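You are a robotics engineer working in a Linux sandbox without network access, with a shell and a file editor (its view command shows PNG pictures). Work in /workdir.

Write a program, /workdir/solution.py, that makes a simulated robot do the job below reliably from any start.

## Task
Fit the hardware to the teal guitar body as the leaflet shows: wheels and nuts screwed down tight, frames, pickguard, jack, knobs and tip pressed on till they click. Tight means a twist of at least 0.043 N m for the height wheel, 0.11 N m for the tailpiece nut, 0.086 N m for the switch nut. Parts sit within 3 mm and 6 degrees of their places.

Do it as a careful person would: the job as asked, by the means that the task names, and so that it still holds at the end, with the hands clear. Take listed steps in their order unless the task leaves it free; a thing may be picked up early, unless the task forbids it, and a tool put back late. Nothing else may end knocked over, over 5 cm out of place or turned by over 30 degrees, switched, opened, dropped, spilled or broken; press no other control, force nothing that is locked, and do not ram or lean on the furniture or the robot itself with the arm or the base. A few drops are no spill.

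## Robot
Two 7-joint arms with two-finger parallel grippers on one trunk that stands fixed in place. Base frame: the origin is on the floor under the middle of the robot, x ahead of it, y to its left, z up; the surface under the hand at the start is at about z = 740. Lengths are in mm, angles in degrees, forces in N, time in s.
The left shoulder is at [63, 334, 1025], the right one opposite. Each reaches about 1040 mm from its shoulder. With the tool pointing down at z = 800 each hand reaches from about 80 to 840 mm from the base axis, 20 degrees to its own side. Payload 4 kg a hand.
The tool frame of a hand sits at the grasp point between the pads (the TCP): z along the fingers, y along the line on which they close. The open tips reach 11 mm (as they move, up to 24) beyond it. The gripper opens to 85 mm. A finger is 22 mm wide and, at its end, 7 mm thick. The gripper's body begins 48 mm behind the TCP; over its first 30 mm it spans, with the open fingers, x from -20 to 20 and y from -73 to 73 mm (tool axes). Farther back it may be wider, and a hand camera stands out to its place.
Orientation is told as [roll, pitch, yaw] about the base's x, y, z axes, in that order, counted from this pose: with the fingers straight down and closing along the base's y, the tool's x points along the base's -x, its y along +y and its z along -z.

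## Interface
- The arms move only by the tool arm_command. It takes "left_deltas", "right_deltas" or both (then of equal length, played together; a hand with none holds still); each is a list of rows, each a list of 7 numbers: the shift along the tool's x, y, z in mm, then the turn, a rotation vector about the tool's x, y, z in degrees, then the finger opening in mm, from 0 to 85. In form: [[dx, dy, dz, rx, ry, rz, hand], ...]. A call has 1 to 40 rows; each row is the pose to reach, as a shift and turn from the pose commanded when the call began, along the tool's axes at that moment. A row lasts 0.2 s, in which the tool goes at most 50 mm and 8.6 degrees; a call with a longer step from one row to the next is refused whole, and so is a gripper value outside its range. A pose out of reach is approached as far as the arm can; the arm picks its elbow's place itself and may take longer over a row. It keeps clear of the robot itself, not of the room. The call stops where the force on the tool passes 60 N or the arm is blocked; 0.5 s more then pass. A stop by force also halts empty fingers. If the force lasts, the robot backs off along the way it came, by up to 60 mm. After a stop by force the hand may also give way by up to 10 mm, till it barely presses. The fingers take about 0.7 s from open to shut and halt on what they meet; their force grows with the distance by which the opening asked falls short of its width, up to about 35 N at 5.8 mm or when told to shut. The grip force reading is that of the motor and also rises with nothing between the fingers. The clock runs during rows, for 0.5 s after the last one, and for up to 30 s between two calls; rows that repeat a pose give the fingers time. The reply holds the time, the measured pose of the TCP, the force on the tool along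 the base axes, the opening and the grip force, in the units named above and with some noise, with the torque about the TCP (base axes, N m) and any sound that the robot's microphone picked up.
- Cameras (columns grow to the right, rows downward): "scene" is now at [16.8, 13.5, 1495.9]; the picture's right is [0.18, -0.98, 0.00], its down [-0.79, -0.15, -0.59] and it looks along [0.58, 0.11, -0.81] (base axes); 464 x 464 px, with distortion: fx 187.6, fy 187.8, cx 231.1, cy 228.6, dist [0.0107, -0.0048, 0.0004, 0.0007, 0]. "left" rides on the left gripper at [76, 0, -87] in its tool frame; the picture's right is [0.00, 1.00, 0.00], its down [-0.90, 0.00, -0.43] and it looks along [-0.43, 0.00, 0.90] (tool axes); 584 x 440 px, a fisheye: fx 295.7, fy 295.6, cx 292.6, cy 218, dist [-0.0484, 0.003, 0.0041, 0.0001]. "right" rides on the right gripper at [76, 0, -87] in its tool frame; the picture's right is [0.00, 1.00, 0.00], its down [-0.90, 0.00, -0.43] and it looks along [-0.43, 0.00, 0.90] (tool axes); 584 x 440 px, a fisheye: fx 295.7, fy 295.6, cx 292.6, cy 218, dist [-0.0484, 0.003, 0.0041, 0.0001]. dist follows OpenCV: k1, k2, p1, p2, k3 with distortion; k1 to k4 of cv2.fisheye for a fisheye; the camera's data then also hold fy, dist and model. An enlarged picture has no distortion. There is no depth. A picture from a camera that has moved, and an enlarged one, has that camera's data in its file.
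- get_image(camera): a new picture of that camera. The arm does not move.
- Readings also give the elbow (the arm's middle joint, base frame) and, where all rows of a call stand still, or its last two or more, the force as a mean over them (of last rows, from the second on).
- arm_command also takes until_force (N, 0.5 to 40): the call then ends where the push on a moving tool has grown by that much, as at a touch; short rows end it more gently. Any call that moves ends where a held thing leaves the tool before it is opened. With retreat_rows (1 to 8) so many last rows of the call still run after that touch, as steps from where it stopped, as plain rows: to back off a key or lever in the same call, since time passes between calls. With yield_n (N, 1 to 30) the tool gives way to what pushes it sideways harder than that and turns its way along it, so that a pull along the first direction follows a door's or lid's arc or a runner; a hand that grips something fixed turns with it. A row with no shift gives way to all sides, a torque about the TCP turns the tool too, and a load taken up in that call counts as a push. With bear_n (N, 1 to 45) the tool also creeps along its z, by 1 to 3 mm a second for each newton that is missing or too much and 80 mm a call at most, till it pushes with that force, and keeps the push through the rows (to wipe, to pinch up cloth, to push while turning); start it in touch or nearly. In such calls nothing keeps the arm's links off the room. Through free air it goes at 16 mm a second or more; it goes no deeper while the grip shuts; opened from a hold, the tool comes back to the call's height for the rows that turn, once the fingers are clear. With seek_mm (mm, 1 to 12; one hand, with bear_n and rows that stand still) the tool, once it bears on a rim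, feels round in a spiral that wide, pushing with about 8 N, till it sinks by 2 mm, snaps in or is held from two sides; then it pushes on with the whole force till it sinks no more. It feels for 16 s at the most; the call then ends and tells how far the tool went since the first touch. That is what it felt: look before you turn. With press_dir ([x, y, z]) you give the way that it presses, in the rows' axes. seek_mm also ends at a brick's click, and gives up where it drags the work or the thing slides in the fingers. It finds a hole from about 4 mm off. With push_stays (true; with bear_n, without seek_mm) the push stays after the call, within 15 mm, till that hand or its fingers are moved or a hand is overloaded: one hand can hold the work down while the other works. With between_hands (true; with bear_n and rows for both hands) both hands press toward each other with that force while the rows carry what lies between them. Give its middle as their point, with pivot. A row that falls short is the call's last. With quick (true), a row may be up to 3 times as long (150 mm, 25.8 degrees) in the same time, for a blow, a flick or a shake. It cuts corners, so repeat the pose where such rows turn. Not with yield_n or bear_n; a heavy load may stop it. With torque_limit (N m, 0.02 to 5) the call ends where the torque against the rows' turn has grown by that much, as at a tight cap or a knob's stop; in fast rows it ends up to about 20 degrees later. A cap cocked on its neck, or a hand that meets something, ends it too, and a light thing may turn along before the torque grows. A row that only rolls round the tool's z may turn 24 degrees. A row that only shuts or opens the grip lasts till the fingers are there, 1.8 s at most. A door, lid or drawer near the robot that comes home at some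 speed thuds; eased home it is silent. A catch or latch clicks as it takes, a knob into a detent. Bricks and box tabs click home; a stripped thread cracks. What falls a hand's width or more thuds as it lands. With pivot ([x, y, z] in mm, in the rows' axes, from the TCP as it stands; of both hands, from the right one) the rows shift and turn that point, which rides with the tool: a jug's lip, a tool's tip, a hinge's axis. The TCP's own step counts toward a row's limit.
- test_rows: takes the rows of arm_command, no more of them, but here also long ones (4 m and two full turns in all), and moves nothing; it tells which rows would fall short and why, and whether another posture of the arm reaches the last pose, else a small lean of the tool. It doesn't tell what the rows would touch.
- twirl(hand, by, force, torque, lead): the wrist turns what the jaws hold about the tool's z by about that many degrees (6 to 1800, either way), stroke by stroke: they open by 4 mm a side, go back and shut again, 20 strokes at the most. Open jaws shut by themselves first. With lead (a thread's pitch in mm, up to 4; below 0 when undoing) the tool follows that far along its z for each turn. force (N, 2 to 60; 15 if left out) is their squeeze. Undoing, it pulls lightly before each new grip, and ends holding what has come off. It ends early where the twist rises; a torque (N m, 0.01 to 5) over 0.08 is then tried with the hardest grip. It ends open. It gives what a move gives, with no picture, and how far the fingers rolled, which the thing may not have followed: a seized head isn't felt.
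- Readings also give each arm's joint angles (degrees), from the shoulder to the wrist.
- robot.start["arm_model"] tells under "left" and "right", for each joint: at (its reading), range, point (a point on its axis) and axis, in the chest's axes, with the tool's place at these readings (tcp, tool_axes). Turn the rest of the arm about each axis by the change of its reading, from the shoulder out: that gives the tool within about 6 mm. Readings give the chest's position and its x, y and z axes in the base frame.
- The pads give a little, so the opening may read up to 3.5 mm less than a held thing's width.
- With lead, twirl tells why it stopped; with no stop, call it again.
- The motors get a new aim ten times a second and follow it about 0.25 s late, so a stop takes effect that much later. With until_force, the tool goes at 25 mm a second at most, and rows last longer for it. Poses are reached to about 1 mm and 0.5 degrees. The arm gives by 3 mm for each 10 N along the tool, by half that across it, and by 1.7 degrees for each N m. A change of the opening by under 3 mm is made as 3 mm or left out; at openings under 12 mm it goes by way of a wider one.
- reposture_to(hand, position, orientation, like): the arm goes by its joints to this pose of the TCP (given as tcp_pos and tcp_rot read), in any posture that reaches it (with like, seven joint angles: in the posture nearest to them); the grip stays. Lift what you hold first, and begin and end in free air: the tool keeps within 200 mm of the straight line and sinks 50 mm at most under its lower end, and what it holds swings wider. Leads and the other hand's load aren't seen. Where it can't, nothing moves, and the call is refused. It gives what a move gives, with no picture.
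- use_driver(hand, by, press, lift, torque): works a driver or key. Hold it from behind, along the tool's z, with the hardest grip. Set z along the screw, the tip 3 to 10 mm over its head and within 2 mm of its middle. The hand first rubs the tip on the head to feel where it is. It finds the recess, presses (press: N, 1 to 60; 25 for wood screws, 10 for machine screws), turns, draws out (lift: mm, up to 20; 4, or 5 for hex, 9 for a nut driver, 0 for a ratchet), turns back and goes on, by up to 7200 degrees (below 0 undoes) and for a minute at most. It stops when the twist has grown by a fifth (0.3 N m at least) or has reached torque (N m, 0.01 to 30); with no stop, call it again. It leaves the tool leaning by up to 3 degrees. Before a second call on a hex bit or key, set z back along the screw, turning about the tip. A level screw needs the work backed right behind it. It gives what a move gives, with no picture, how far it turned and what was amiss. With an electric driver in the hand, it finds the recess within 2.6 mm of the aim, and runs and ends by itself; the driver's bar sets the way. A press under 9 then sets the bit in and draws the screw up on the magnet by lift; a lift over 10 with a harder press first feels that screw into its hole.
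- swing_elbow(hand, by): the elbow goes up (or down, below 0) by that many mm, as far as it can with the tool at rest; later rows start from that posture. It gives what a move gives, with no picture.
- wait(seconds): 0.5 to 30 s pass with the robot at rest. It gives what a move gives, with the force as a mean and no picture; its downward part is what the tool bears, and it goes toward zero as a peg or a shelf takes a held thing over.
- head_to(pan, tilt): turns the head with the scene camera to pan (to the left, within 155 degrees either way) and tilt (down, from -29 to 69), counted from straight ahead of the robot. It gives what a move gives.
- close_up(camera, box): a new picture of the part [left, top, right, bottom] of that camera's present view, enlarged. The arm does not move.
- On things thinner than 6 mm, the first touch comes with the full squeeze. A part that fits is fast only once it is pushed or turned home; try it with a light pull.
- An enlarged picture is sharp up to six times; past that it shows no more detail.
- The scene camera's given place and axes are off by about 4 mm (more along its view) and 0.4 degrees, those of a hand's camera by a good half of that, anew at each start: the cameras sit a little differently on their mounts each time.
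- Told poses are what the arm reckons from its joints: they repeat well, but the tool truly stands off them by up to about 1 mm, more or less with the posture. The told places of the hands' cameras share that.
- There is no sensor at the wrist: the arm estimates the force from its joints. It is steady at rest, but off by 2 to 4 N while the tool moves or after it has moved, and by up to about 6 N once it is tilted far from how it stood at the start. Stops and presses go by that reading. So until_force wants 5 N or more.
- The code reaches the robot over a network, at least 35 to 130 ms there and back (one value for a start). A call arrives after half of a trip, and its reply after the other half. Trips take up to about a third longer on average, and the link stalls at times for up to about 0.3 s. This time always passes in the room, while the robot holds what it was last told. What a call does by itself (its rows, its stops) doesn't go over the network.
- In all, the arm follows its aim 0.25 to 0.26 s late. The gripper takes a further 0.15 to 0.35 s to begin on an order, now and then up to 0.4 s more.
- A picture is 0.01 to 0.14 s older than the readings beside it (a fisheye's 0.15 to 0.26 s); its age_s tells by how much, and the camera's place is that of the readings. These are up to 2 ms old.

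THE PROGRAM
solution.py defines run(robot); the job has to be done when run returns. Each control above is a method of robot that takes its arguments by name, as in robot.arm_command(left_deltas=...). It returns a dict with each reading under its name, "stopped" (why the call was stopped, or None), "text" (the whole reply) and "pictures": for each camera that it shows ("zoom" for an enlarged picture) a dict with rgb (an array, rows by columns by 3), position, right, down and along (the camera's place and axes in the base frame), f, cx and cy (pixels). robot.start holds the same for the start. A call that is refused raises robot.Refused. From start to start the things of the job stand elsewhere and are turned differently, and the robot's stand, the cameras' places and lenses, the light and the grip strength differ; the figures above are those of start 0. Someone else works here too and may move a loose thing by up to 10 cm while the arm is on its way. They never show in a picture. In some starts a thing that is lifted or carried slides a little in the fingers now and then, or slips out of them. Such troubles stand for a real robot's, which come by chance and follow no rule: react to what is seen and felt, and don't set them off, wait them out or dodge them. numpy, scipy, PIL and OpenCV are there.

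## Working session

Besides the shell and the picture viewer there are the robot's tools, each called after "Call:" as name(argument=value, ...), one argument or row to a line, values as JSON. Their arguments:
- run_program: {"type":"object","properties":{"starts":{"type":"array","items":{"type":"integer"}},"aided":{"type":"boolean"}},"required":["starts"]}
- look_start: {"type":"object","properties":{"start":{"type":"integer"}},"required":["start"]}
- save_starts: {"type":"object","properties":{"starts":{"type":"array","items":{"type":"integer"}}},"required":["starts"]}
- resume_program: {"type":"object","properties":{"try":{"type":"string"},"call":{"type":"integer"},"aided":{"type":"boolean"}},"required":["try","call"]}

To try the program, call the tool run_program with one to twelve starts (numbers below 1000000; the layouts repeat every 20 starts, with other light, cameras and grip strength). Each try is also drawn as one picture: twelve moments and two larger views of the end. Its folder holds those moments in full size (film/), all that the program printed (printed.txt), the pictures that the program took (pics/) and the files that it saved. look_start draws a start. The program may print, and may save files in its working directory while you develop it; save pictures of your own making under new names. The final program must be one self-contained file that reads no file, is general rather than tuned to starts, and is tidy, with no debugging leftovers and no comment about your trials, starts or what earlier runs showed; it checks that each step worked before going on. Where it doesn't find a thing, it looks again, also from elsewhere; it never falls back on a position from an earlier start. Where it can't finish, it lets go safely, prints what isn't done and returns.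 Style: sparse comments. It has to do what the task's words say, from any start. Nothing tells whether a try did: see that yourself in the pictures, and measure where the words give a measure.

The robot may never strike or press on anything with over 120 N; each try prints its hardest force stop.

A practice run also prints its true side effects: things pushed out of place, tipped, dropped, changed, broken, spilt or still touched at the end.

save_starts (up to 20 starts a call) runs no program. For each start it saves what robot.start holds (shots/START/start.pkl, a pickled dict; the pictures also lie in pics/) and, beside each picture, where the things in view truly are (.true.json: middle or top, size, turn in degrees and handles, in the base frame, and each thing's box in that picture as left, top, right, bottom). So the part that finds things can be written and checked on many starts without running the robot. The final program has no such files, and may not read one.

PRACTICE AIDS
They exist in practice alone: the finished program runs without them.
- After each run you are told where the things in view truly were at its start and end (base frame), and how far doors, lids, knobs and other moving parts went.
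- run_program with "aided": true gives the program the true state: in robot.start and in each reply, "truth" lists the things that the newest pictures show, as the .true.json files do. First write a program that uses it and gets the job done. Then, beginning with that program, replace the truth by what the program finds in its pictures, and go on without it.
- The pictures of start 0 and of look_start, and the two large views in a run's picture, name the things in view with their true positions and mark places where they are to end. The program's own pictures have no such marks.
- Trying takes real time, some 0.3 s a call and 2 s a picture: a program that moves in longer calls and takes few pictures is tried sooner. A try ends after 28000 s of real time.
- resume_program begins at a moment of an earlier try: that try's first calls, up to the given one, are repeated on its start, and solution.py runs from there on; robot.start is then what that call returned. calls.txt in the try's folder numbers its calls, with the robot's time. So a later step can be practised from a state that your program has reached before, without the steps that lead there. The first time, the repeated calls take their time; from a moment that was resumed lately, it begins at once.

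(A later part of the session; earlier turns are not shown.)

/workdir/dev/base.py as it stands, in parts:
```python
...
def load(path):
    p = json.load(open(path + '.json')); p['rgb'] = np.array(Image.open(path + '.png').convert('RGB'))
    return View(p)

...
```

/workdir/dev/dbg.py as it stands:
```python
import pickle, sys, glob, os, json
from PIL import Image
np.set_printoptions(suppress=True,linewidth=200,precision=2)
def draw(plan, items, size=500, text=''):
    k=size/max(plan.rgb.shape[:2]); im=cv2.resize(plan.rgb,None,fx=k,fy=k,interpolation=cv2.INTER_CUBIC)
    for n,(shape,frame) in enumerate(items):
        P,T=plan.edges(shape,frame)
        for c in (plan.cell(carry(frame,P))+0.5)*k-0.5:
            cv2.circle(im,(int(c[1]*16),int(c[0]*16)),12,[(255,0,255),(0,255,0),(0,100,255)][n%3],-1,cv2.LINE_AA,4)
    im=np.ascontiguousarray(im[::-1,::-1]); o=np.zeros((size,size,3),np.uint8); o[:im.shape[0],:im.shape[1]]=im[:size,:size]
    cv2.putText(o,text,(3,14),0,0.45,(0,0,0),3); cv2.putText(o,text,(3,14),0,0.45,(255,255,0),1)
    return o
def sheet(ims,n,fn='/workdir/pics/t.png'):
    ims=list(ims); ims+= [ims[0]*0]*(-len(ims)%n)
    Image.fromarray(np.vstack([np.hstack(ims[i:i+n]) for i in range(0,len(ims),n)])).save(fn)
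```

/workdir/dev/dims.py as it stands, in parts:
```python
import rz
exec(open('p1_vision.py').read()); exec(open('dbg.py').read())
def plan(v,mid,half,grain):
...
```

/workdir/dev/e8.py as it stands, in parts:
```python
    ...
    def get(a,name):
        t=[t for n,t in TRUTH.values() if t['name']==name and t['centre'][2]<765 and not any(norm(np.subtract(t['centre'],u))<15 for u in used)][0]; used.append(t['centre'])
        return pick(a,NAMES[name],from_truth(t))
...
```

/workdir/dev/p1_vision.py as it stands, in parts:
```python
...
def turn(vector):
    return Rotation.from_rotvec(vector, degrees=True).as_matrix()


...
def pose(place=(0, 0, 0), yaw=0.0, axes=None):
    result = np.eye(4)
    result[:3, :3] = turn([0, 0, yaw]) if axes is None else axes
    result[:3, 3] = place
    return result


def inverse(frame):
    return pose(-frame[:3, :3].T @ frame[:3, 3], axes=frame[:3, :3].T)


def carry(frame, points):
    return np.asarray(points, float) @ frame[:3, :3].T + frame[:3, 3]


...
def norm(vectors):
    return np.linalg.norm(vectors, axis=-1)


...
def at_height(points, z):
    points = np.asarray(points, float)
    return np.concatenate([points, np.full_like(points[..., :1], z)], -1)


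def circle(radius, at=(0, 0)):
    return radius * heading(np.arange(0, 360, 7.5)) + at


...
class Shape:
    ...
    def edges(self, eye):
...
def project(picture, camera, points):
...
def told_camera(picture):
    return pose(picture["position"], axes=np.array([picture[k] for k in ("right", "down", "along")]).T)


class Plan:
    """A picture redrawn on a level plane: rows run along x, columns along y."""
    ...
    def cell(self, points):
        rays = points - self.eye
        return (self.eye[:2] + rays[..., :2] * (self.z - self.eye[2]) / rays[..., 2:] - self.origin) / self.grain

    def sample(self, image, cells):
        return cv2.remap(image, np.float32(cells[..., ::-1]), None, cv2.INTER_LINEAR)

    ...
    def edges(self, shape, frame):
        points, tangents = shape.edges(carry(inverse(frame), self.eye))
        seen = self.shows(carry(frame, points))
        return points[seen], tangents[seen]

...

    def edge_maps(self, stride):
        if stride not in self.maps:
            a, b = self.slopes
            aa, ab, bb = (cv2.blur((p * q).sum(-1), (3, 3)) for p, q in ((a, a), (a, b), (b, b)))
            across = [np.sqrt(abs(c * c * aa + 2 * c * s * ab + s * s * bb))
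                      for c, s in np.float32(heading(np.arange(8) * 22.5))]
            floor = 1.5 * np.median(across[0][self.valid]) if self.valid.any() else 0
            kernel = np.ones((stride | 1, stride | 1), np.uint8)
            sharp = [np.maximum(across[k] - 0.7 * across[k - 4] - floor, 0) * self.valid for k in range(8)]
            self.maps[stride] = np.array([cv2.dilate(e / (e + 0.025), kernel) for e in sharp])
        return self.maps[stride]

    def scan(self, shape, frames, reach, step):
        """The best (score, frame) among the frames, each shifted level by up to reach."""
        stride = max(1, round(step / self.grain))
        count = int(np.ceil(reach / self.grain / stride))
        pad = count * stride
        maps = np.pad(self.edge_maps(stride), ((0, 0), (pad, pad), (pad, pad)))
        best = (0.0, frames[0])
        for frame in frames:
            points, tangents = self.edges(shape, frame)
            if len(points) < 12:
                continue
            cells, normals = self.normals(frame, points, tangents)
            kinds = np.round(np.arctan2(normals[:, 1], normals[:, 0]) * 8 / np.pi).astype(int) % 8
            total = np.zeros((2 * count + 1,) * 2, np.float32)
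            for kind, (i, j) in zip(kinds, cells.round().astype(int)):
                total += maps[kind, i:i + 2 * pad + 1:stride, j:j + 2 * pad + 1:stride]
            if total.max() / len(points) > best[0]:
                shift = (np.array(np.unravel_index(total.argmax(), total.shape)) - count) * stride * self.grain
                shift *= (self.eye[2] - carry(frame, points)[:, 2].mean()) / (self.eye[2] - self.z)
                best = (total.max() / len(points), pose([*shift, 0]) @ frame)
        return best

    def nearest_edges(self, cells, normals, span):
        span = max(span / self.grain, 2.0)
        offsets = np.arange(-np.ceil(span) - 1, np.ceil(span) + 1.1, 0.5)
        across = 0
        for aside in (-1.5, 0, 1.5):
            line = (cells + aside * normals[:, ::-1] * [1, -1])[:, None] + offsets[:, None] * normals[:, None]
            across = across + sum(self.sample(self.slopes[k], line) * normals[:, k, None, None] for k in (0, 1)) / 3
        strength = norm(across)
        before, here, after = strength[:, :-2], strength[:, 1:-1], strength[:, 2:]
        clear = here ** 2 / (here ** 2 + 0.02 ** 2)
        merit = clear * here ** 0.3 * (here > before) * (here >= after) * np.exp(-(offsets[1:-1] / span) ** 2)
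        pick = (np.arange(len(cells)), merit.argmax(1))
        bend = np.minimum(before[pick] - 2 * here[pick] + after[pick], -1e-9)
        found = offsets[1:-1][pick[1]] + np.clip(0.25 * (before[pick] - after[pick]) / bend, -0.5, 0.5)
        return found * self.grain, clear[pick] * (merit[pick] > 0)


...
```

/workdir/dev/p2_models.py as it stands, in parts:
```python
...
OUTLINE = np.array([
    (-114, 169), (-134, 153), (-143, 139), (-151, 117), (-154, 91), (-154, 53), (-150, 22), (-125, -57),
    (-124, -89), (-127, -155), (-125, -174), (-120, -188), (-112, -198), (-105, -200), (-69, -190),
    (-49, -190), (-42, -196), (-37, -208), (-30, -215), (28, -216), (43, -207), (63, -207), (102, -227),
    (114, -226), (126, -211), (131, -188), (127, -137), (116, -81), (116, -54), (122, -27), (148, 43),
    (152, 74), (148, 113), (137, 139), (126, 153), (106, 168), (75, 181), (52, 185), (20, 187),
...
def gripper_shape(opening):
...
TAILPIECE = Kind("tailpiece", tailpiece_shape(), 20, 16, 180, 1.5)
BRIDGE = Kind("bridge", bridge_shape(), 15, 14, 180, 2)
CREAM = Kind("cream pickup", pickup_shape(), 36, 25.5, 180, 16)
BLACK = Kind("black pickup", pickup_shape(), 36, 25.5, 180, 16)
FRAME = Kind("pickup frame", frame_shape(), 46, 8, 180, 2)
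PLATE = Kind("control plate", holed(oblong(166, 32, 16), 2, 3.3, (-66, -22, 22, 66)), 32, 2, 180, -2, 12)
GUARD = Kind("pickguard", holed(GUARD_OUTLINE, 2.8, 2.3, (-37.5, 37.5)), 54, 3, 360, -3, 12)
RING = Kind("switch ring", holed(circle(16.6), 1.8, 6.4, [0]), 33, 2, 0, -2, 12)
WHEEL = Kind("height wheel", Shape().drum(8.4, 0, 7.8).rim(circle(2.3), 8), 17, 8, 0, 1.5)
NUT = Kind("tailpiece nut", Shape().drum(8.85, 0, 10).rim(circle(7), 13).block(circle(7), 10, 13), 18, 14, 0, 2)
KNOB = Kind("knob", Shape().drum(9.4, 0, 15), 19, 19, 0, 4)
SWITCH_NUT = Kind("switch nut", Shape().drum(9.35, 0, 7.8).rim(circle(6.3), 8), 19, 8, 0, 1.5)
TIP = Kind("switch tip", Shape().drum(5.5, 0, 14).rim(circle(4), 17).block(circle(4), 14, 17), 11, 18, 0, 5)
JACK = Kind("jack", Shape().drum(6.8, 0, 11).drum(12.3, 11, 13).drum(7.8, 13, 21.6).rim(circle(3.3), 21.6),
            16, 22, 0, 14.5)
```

View /workdir/pics/t.png

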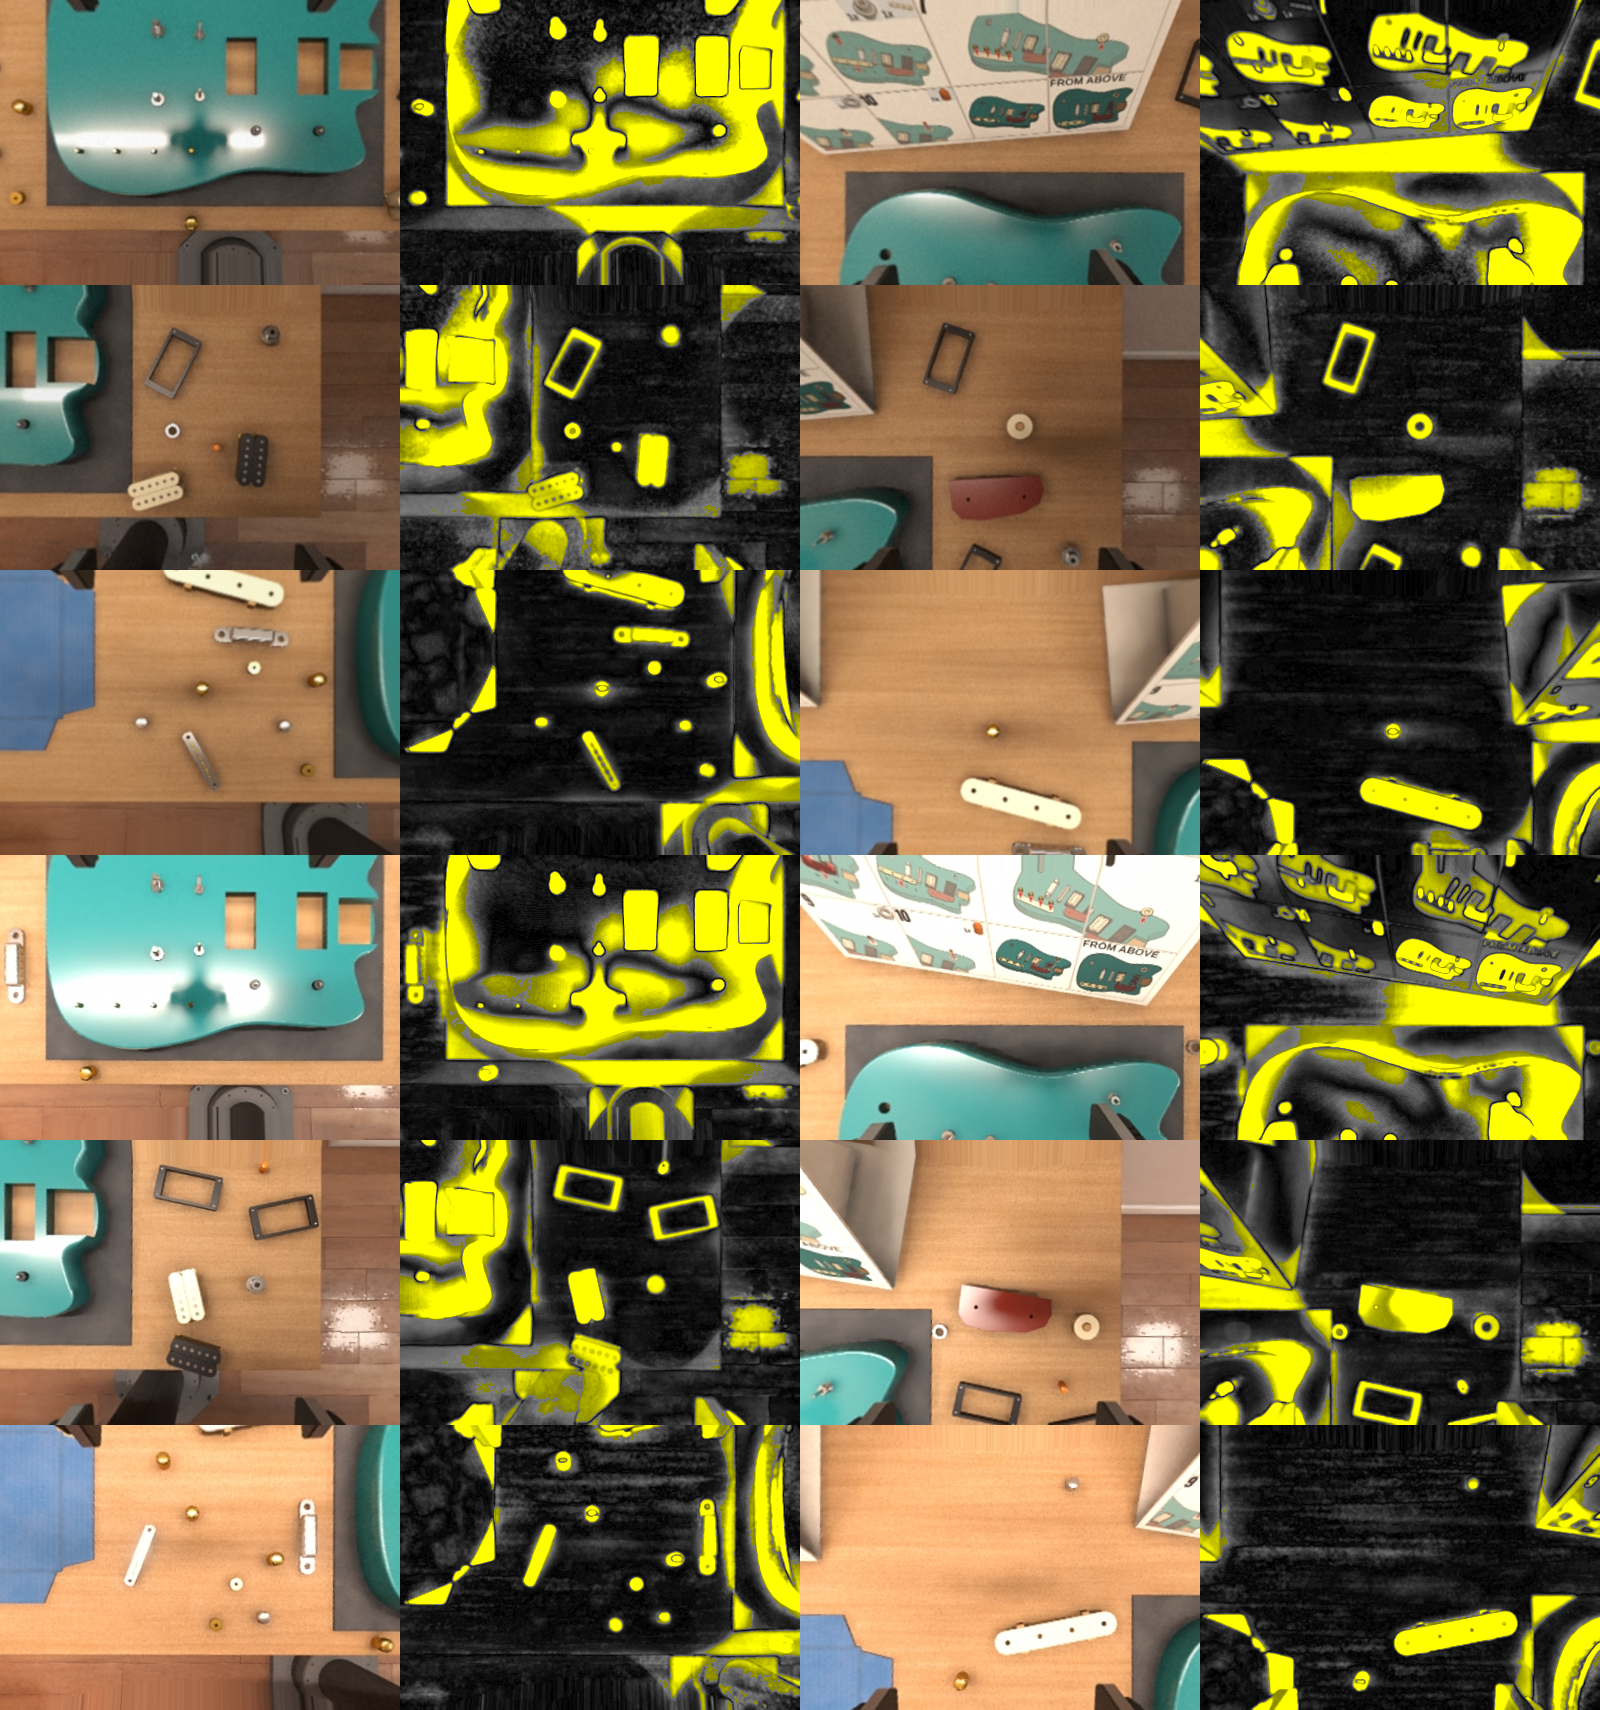

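```bash
cd /workdir/dev; python - <<'EOF'
s=open('p1_vision.py').read()
a=s.index('    def scan('); b=s.index('    def nearest_edges')
s=s[:a]+'''    def scan(self, shape, frames, reach, step):
        """The (score, frame) pairs that match best among the frames, each shifted level by up to reach."""
        stride = max(1, round(step / self.grain))
        count = int(np.ceil(reach / self.grain / stride))
        pad = count * stride
        maps = self.edge_maps(stride, pad)
        totals, heights = np.zeros((len(frames), 2 * count + 1, 2 * count + 1), np.float32), np.full(len(frames), self.z)
        for n, frame in enumerate(frames):
            points, tangents = self.edges(shape, frame)
            if len(points) >= 12:
                cells, normals = self.normals(frame, points, tangents)
                ways = np.round(np.arctan2(normals[:, 1], normals[:, 0]) * 8 / np.pi).astype(int) % 8
                for way, (i, j) in zip(ways.tolist(), cells.round().astype(int).tolist()):
                    totals[n] += maps[way, i:i + 2 * pad + 1:stride, j:j + 2 * pad + 1:stride]
                totals[n] /= len(points) + 3
                heights[n] = carry(frame, points)[:, 2].mean()
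        best, found = totals.max(0), []
        peaks = np.argwhere(best >= cv2.dilate(best, np.ones((7, 7), np.uint8)))
        for i, j in peaks[np.argsort(-best[tuple(peaks.T)])[:3]]:
            n = totals[:, i, j].argmax()
            scale = stride * self.grain * (self.eye[2] - heights[n]) / (self.eye[2] - self.z)
            found.append((float(best[i, j]), pose([(i - count) * scale, (j - count) * scale, 0]) @ frames[n]))
        return found

'''+s[b:]
s=s.replace('''    def edge_maps(self, stride):
        if stride not in self.maps:''','''    def edge_maps(self, stride, pad):
        if (stride, pad) not in self.maps:''')
s=s.replace('''            self.maps[stride] = np.array([cv2.dilate(e / (e + 0.025), kernel) for e in sharp])
        return self.maps[stride]''','''            self.maps[stride, pad] = np.array([np.pad(cv2.dilate(e / (e + 0.025), kernel), pad) for e in sharp])
        return self.maps[stride, pad]''')
open('p1_vision.py','w').write(s)
EOF
cat >> dbg.py <<'EOF'
un=lambda p:{**p,'rgb':cv2.imdecode(p['rgb'],1)}
NAMES={'tailpiece':TAILPIECE,'guitar bridge':BRIDGE,'cream pickup':CREAM,'black pickup':BLACK,'pickup frame':FRAME,'control plate':PLATE,'pickguard':GUARD,'switch ring':RING,'height wheel':WHEEL,'tailpiece nut':NUT,'gold dome knob':KNOB,'switch nut':SWITCH_NUT,'switch tip':TIP,'output jack':JACK}
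def from_truth(t):
    k=NAMES[t['name']]; y=t['yaw']+{PLATE:0,GUARD:180}.get(k,90)
    return pose([*t['centre'][:2],740+k.rest],y)
EOF
cat > t.py <<'EOF'
for f in ('p1_vision','p2_models','dbg'): exec(open(f+'.py').read())
import time
Bs=pickle.load(open('bodies.pkl','rb'))
K=[k for k in NAMES.values() if k is not BLACK]
tr={k:[] for k in K}; fa={k:[] for k in K}
for s in range(4):
    o=pickle.load(open(f'../runs/009_start{s}/out.pkl','rb')); t0=time.time()
    T=[(NAMES[t['name']],from_truth(t)) for n,t in o['truth'].values() if t['name'] in NAMES]
    lf=[t for n,t in o['truth'].values() if t['name']=='guitar leaflet'][0]; LF=pose([*lf['centre'][:2],740],lf['yaw']+90)
    P=[]
    for st in o['survey']:
        d=st[0]; pl=Plan(un(d['pic']),d['frame']@d['mount'],d['C'],np.array([240,290]),0.8,[(gripper_shape(85),d['frame'])])
        for x in (-100,0,100):
            for y in (-150,-50,50,150):
                c=d['C']+[x,y,0]
                if cv2.pointPolygonTest(np.float32(OUTLINE),carry(inverse(Bs[s]),c)[:2],True)>45: continue
                for k in K:
                    fr=[pose(c+[0,0,k.rest],a) for a in np.arange(0,k.period or 1,220/k.radius)]
                    P+=[(sc,k,f) for sc,f in pl.scan(k.shape,fr,50,1.6)]
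    for k,f in T:
        k=CREAM if k is BLACK else k
        tr[k].append(max([sc for sc,kk,ff in P if kk is k and norm(ff[:2,3]-f[:2,3])<6],default=0))
    for sc,k,f in P:
        q=carry(inverse(LF),f[:3,3])
        if cv2.pointPolygonTest(np.float32(OUTLINE),carry(inverse(Bs[s]),f[:3,3])[:2],True)>-10 or (q[0]>-100 and abs(q[1])<220): continue
        if all(norm(ff[:2,3]-f[:2,3])>kk.radius+k.radius for kk,ff in T): fa[k].append(sc)
    print(s,time.time()-t0)
for k in K: print(k.name,np.sort(tr[k])[:8],'false',np.sort(fa[k])[::-1][[0,2,5,10,20,40]])
EOF
python t.py
```

```text
0 59.066415786743164
1 64.43128323554993
2 58.6489143371582
3 72.61086630821228
tailpiece [0.68 0.69 0.69 0.71] false [0.56 0.52 0.52 0.51 0.47 0.44]
bridge [0.41 0.54 0.62 0.66] false [0.48 0.46 0.44 0.42 0.4  0.38]
cream pickup [0.38 0.59 0.61 0.67 0.7  0.72 0.75 0.76] false [0.41 0.31 0.3  0.29 0.28 0.26]
pickup frame [0.55 0.59 0.71 0.73 0.74 0.75 0.78 0.79] false [0.52 0.48 0.47 0.46 0.44 0.42]
control plate [0.83 0.85 0.85 0.86] false [0.45 0.44 0.43 0.43 0.42 0.38]
pickguard [0.74 0.75 0.76 0.78] false [0.49 0.47 0.46 0.46 0.44 0.42]
switch ring [0.81 0.82 0.83 0.84] false [0.52 0.44 0.4  0.38 0.34 0.32]
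height wheel [0.72 0.73 0.74 0.75 0.76 0.77 0.8  0.8 ] false [0.73 0.54 0.43 0.42 0.39 0.34]
tailpiece nut [0.62 0.65 0.65 0.66 0.67 0.67 0.68 0.74] false [0.68 0.63 0.47 0.43 0.4  0.37]
knob [0.7  0.72 0.72 0.73 0.74 0.75 0.75 0.75] false [0.64 0.6  0.47 0.46 0.42 0.39]
switch nut [0.68 0.75 0.81 0.84] false [0.67 0.49 0.46 0.42 0.4  0.37]
switch tip [0.69 0.71 0.71 0.73] false [0.77 0.65 0.53 0.47 0.42 0.37]
jack [0.59 0.61] false [0.68 0.42 0.39 0.38 0.35 0.31]
```

```bash
cd /workdir/dev; cat > t.py <<'EOF'
for f in ('p1_vision','p2_models','dbg'): exec(open(f+'.py').read())
R=[k for k in NAMES.values() if not k.period]; print([k.name for k in R])
rows=[]; ims={k:[] for k in R}
for s in range(4):
    o=pickle.load(open(f'../runs/009_start{s}/out.pkl','rb'))
    for d in o['close']:
        k=NAMES[d['t']['name']]; f=from_truth(d['t'])
        if k.period: continue
        pl=Plan(un(d['pic']),d['frame']@d['mount'],f[:3,3]+[0,0,8],28,0.22)
        res=[pl.scan(q.shape,[pose([*f[:2,3],740+q.rest])],6,0.2)[0] for q in R]
        f=res[R.index(k)][1]
        cells=pl.cell(carry(f,np.vstack([at_height(circle(r*k.radius),k.height*.8) for r in (0.75,0.85)])))
        tone=np.median(pl.sample(pl.tone,cells[None])[0],0); wood=np.median(pl.tone.reshape(-1,3),0)
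        rows.append((R.index(k),s,np.array([r[0] for r in res]),tone,wood)); ims[k].append(draw(pl,[(k.shape,f)],200,k.name))
for r in sorted(rows,key=lambda r:r[:2]): print(*r)
sheet([(ims[k]*8)[i*max(1,len(ims[k])//8)] for k in R for i in range(8)],8)
EOF
python t.py
```

```text
['switch ring', 'height wheel', 'tailpiece nut', 'knob', 'switch nut', 'switch tip', 'jack']
0 0 [0.8  0.28 0.33 0.22 0.38 0.62 0.23] [5.39 0.11 0.24] [4.85 0.34 0.38]
0 1 [0.77 0.27 0.35 0.21 0.38 0.59 0.23] [5.24 0.18 0.23] [4.68 0.39 0.36]
0 2 [0.8  0.27 0.34 0.22 0.38 0.62 0.23] [5.51 0.05 0.19] [4.96 0.35 0.34]
0 3 [0.83 0.27 0.32 0.22 0.39 0.61 0.2 ] [5.21 0.18 0.24] [4.67 0.38 0.35]
1 0 [0.11 0.86 0.51 0.47 0.36 0.35 0.24] [ 5.59 -0.02  0.  ] [5.17 0.29 0.35]
1 0 [0.11 0.84 0.5  0.48 0.38 0.32 0.23] [5.36 0.04 0.49] [5.02 0.3  0.36]
1 1 [0.12 0.87 0.51 0.45 0.36 0.33 0.23] [ 5.59 -0.    0.02] [4.96 0.35 0.37]
1 1 [0.12 0.86 0.53 0.53 0.39 0.38 0.23] [5.43 0.03 0.45] [4.97 0.34 0.37]
1 2 [0.12 0.86 0.53 0.47 0.38 0.37 0.23] [5.59 0.   0.02] [5.26 0.36 0.34]
1 2 [0.13 0.87 0.53 0.52 0.38 0.39 0.23] [5.55 0.03 0.1 ] [5.23 0.36 0.35]
1 3 [0.15 0.85 0.5  0.48 0.35 0.37 0.22] [5.33 0.1  0.62] [5.04 0.37 0.38]
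1 3 [0.11 0.86 0.5  0.43 0.35 0.35 0.22] [5.44 0.02 0.22] [4.96 0.36 0.37]
2 0 [0.12 0.33 0.47 0.3  0.33 0.31 0.16] [5.1 0.2 0.2] [5.25 0.3  0.35]
2 0 [0.12 0.35 0.53 0.29 0.38 0.36 0.16] [5.07 0.2  0.21] [5.19 0.3  0.35]
2 1 [0.13 0.36 0.54 0.33 0.39 0.37 0.19] [4.8  0.22 0.21] [4.97 0.34 0.37]
2 1 [0.13 0.35 0.51 0.31 0.36 0.34 0.17] [4.89 0.24 0.23] [5.06 0.33 0.36]
2 2 [0.12 0.35 0.52 0.31 0.31 0.32 0.16] [5.   0.28 0.21] [5.17 0.36 0.34]
2 2 [0.11 0.26 0.52 0.22 0.34 0.26 0.19] [4.98 0.27 0.18] [5.11 0.38 0.38]
2 3 [0.12 0.32 0.55 0.28 0.32 0.4  0.2 ] [4.85 0.26 0.17] [4.92 0.39 0.38]
2 3 [0.13 0.32 0.51 0.29 0.31 0.47 0.21] [4.58 0.28 0.2 ] [4.69 0.4  0.37]
3 0 [0.16 0.47 0.52 0.78 0.5  0.44 0.28] [4.8  0.38 0.89] [5.22 0.3  0.35]
3 0 [0.16 0.48 0.53 0.78 0.5  0.48 0.3 ] [4.63 0.35 0.86] [5.06 0.3  0.35]
3 0 [0.16 0.47 0.54 0.78 0.5  0.43 0.29] [4.74 0.31 0.86] [5.14 0.3  0.36]
3 0 [0.16 0.45 0.51 0.78 0.51 0.42 0.29] [4.69 0.37 0.87] [5.14 0.29 0.35]
3 1 [0.18 0.43 0.44 0.78 0.46 0.54 0.29] [4.41 0.45 0.89] [4.87 0.36 0.37]
3 1 [0.16 0.43 0.48 0.78 0.49 0.44 0.28] [4.51 0.42 0.9 ] [5.   0.34 0.37]
3 1 [0.16 0.45 0.51 0.78 0.5  0.44 0.28] [4.45 0.38 0.9 ] [4.91 0.35 0.37]
3 1 [0.28 0.47 0.55 0.8  0.51 0.54 0.3 ] [4.23 0.36 0.87] [4.56 0.35 0.34]
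3 2 [0.16 0.37 0.46 0.78 0.49 0.37 0.24] [4.67 0.47 0.92] [5.16 0.37 0.36]
3 2 [0.16 0.42 0.48 0.78 0.49 0.41 0.27] [4.66 0.44 0.91] [5.16 0.37 0.35]
3 2 [0.27 0.46 0.53 0.79 0.5  0.48 0.33] [4.51 0.43 0.88] [4.72 0.39 0.36]
3 2 [0.16 0.43 0.44 0.76 0.45 0.5  0.27] [4.69 0.48 0.92] [5.08 0.38 0.36]
3 3 [0.14 0.43 0.47 0.78 0.5  0.4  0.25] [4.57 0.45 0.91] [4.96 0.38 0.38]
3 3 [0.15 0.45 0.52 0.78 0.5  0.47 0.28] [4.53 0.43 0.89] [4.91 0.38 0.38]
3 3 [0.15 0.4  0.5  0.76 0.48 0.48 0.28] [4.61 0.46 0.91] [5.04 0.38 0.38]
3 3 [0.15 0.44 0.46 0.76 0.45 0.5  0.27] [4.51 0.48 0.91] [4.89 0.38 0.38]
4 0 [0.22 0.45 0.59 0.81 0.86 0.55 0.34] [5.39 0.06 0.11] [4.75 0.34 0.39]
4 1 [0.2  0.39 0.53 0.8  0.87 0.49 0.3 ] [5.53 0.   0.  ] [4.74 0.37 0.35]
4 2 [0.23 0.4  0.52 0.65 0.72 0.49 0.38] [4.24 0.27 0.18] [4.77 0.33 0.33]
4 3 [0.17 0.39 0.55 0.69 0.72 0.51 0.3 ] [4.33 0.23 0.15] [4.84 0.36 0.35]
5 0 [0.13 0.32 0.26 0.22 0.27 0.75 0.16] [4.51 0.71 1.03] [4.9  0.35 0.39]
5 1 [0.13 0.32 0.25 0.22 0.27 0.74 0.15] [4.42 0.74 0.99] [4.72 0.38 0.35]
5 3 [0.11 0.28 0.21 0.17 0.23 0.75 0.13] [4.31 0.75 1.03] [4.6  0.39 0.36]
6 1 [0.23 0.65 0.56 0.5  0.48 0.45 0.86] [5.54 0.04 0.06] [4.71 0.38 0.36]
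```

View /workdir/pics/t.png

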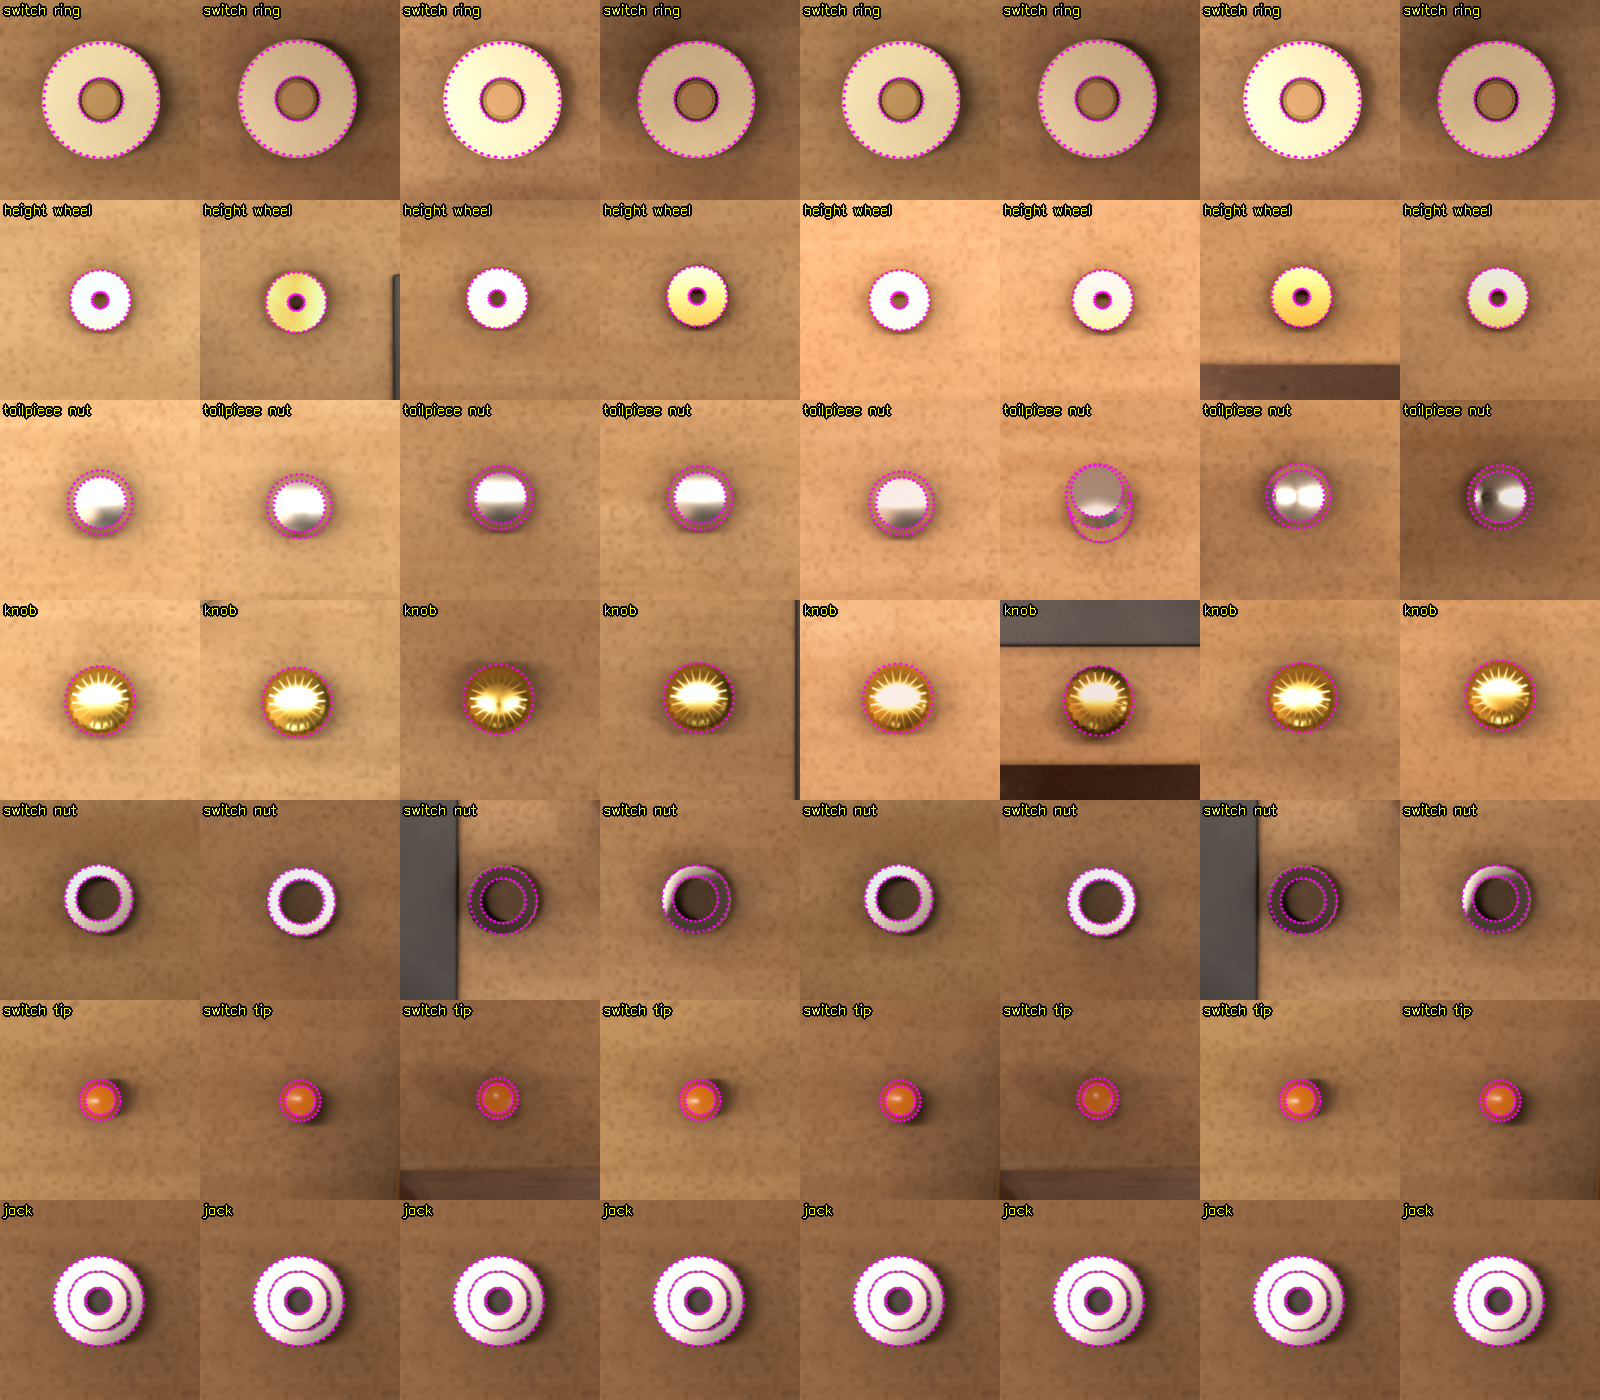

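```bash
cd /workdir/dev; cat > t.py <<'EOF'
for f in ('p1_vision','p2_models','dbg'): exec(open(f+'.py').read())
from scipy.optimize import least_squares
o=pickle.load(open('../runs/009_start3/out.pkl','rb')); p=un(o['leaflet2']); cam=told_camera(p)
o0=pickle.load(open('../runs/009_start0/out.pkl','rb')); p0=un(o0['leaflet2']); cam0=told_camera(p0)
# pixel picks from the earlier sheet
def res(v):
    x0,z0,ang,L=v[:4]
    F=pose([755,48,740],1)@pose([x0,0,z0],axes=turn([0,-ang,0])); G=pose([956,150,740],3)@pose([x0,0,z0],axes=turn([0,-ang,0]))
    return np.r_[(project(p,cam,carry(F,[[0,210,0],[L,210,0]]))-[[1108-584,689-584],[1049-584,1088-584]]).ravel(),(project(p0,cam0,carry(G,[[0,-210,0]]))-[[51,140]]).ravel()]
r=least_squares(res,[-96,2,60,297]); print(r.x,r.fun)
x0,z0,ang,L=r.x
F=pose([755,48,740],1)@pose([x0,0,z0],axes=turn([0,-ang,0]))
def back(u,v):
    d=cam[:3,:3]@[(u-584-p['cx'])/p['f'],(v-584-p['cy'])/p['f'],1]; e=carry(inverse(F),cam[:3,3]); d=F[:3,:3].T@d; return e-d*e[2]/d[2]
for q in ((1085,703),(885,703),(686,703),(1066,842),(1052,958),(1040,1055),(884,842)): print(back(*q))
EOF
python t.py
```

```text
[-95.18   7.8   60.37 298.08] [-0.18  0.61  0.    0.   -0.29 -0.73]
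[  7.42 197.01   0.  ]
[ 6.84 71.85  0.  ]
[  6.25 -53.5    0.  ]
[ 93.59 196.73   0.  ]
[180.08 197.85  -0.  ]
[265.65 198.72   0.  ]
[93.29 71.32  0.  ]
```

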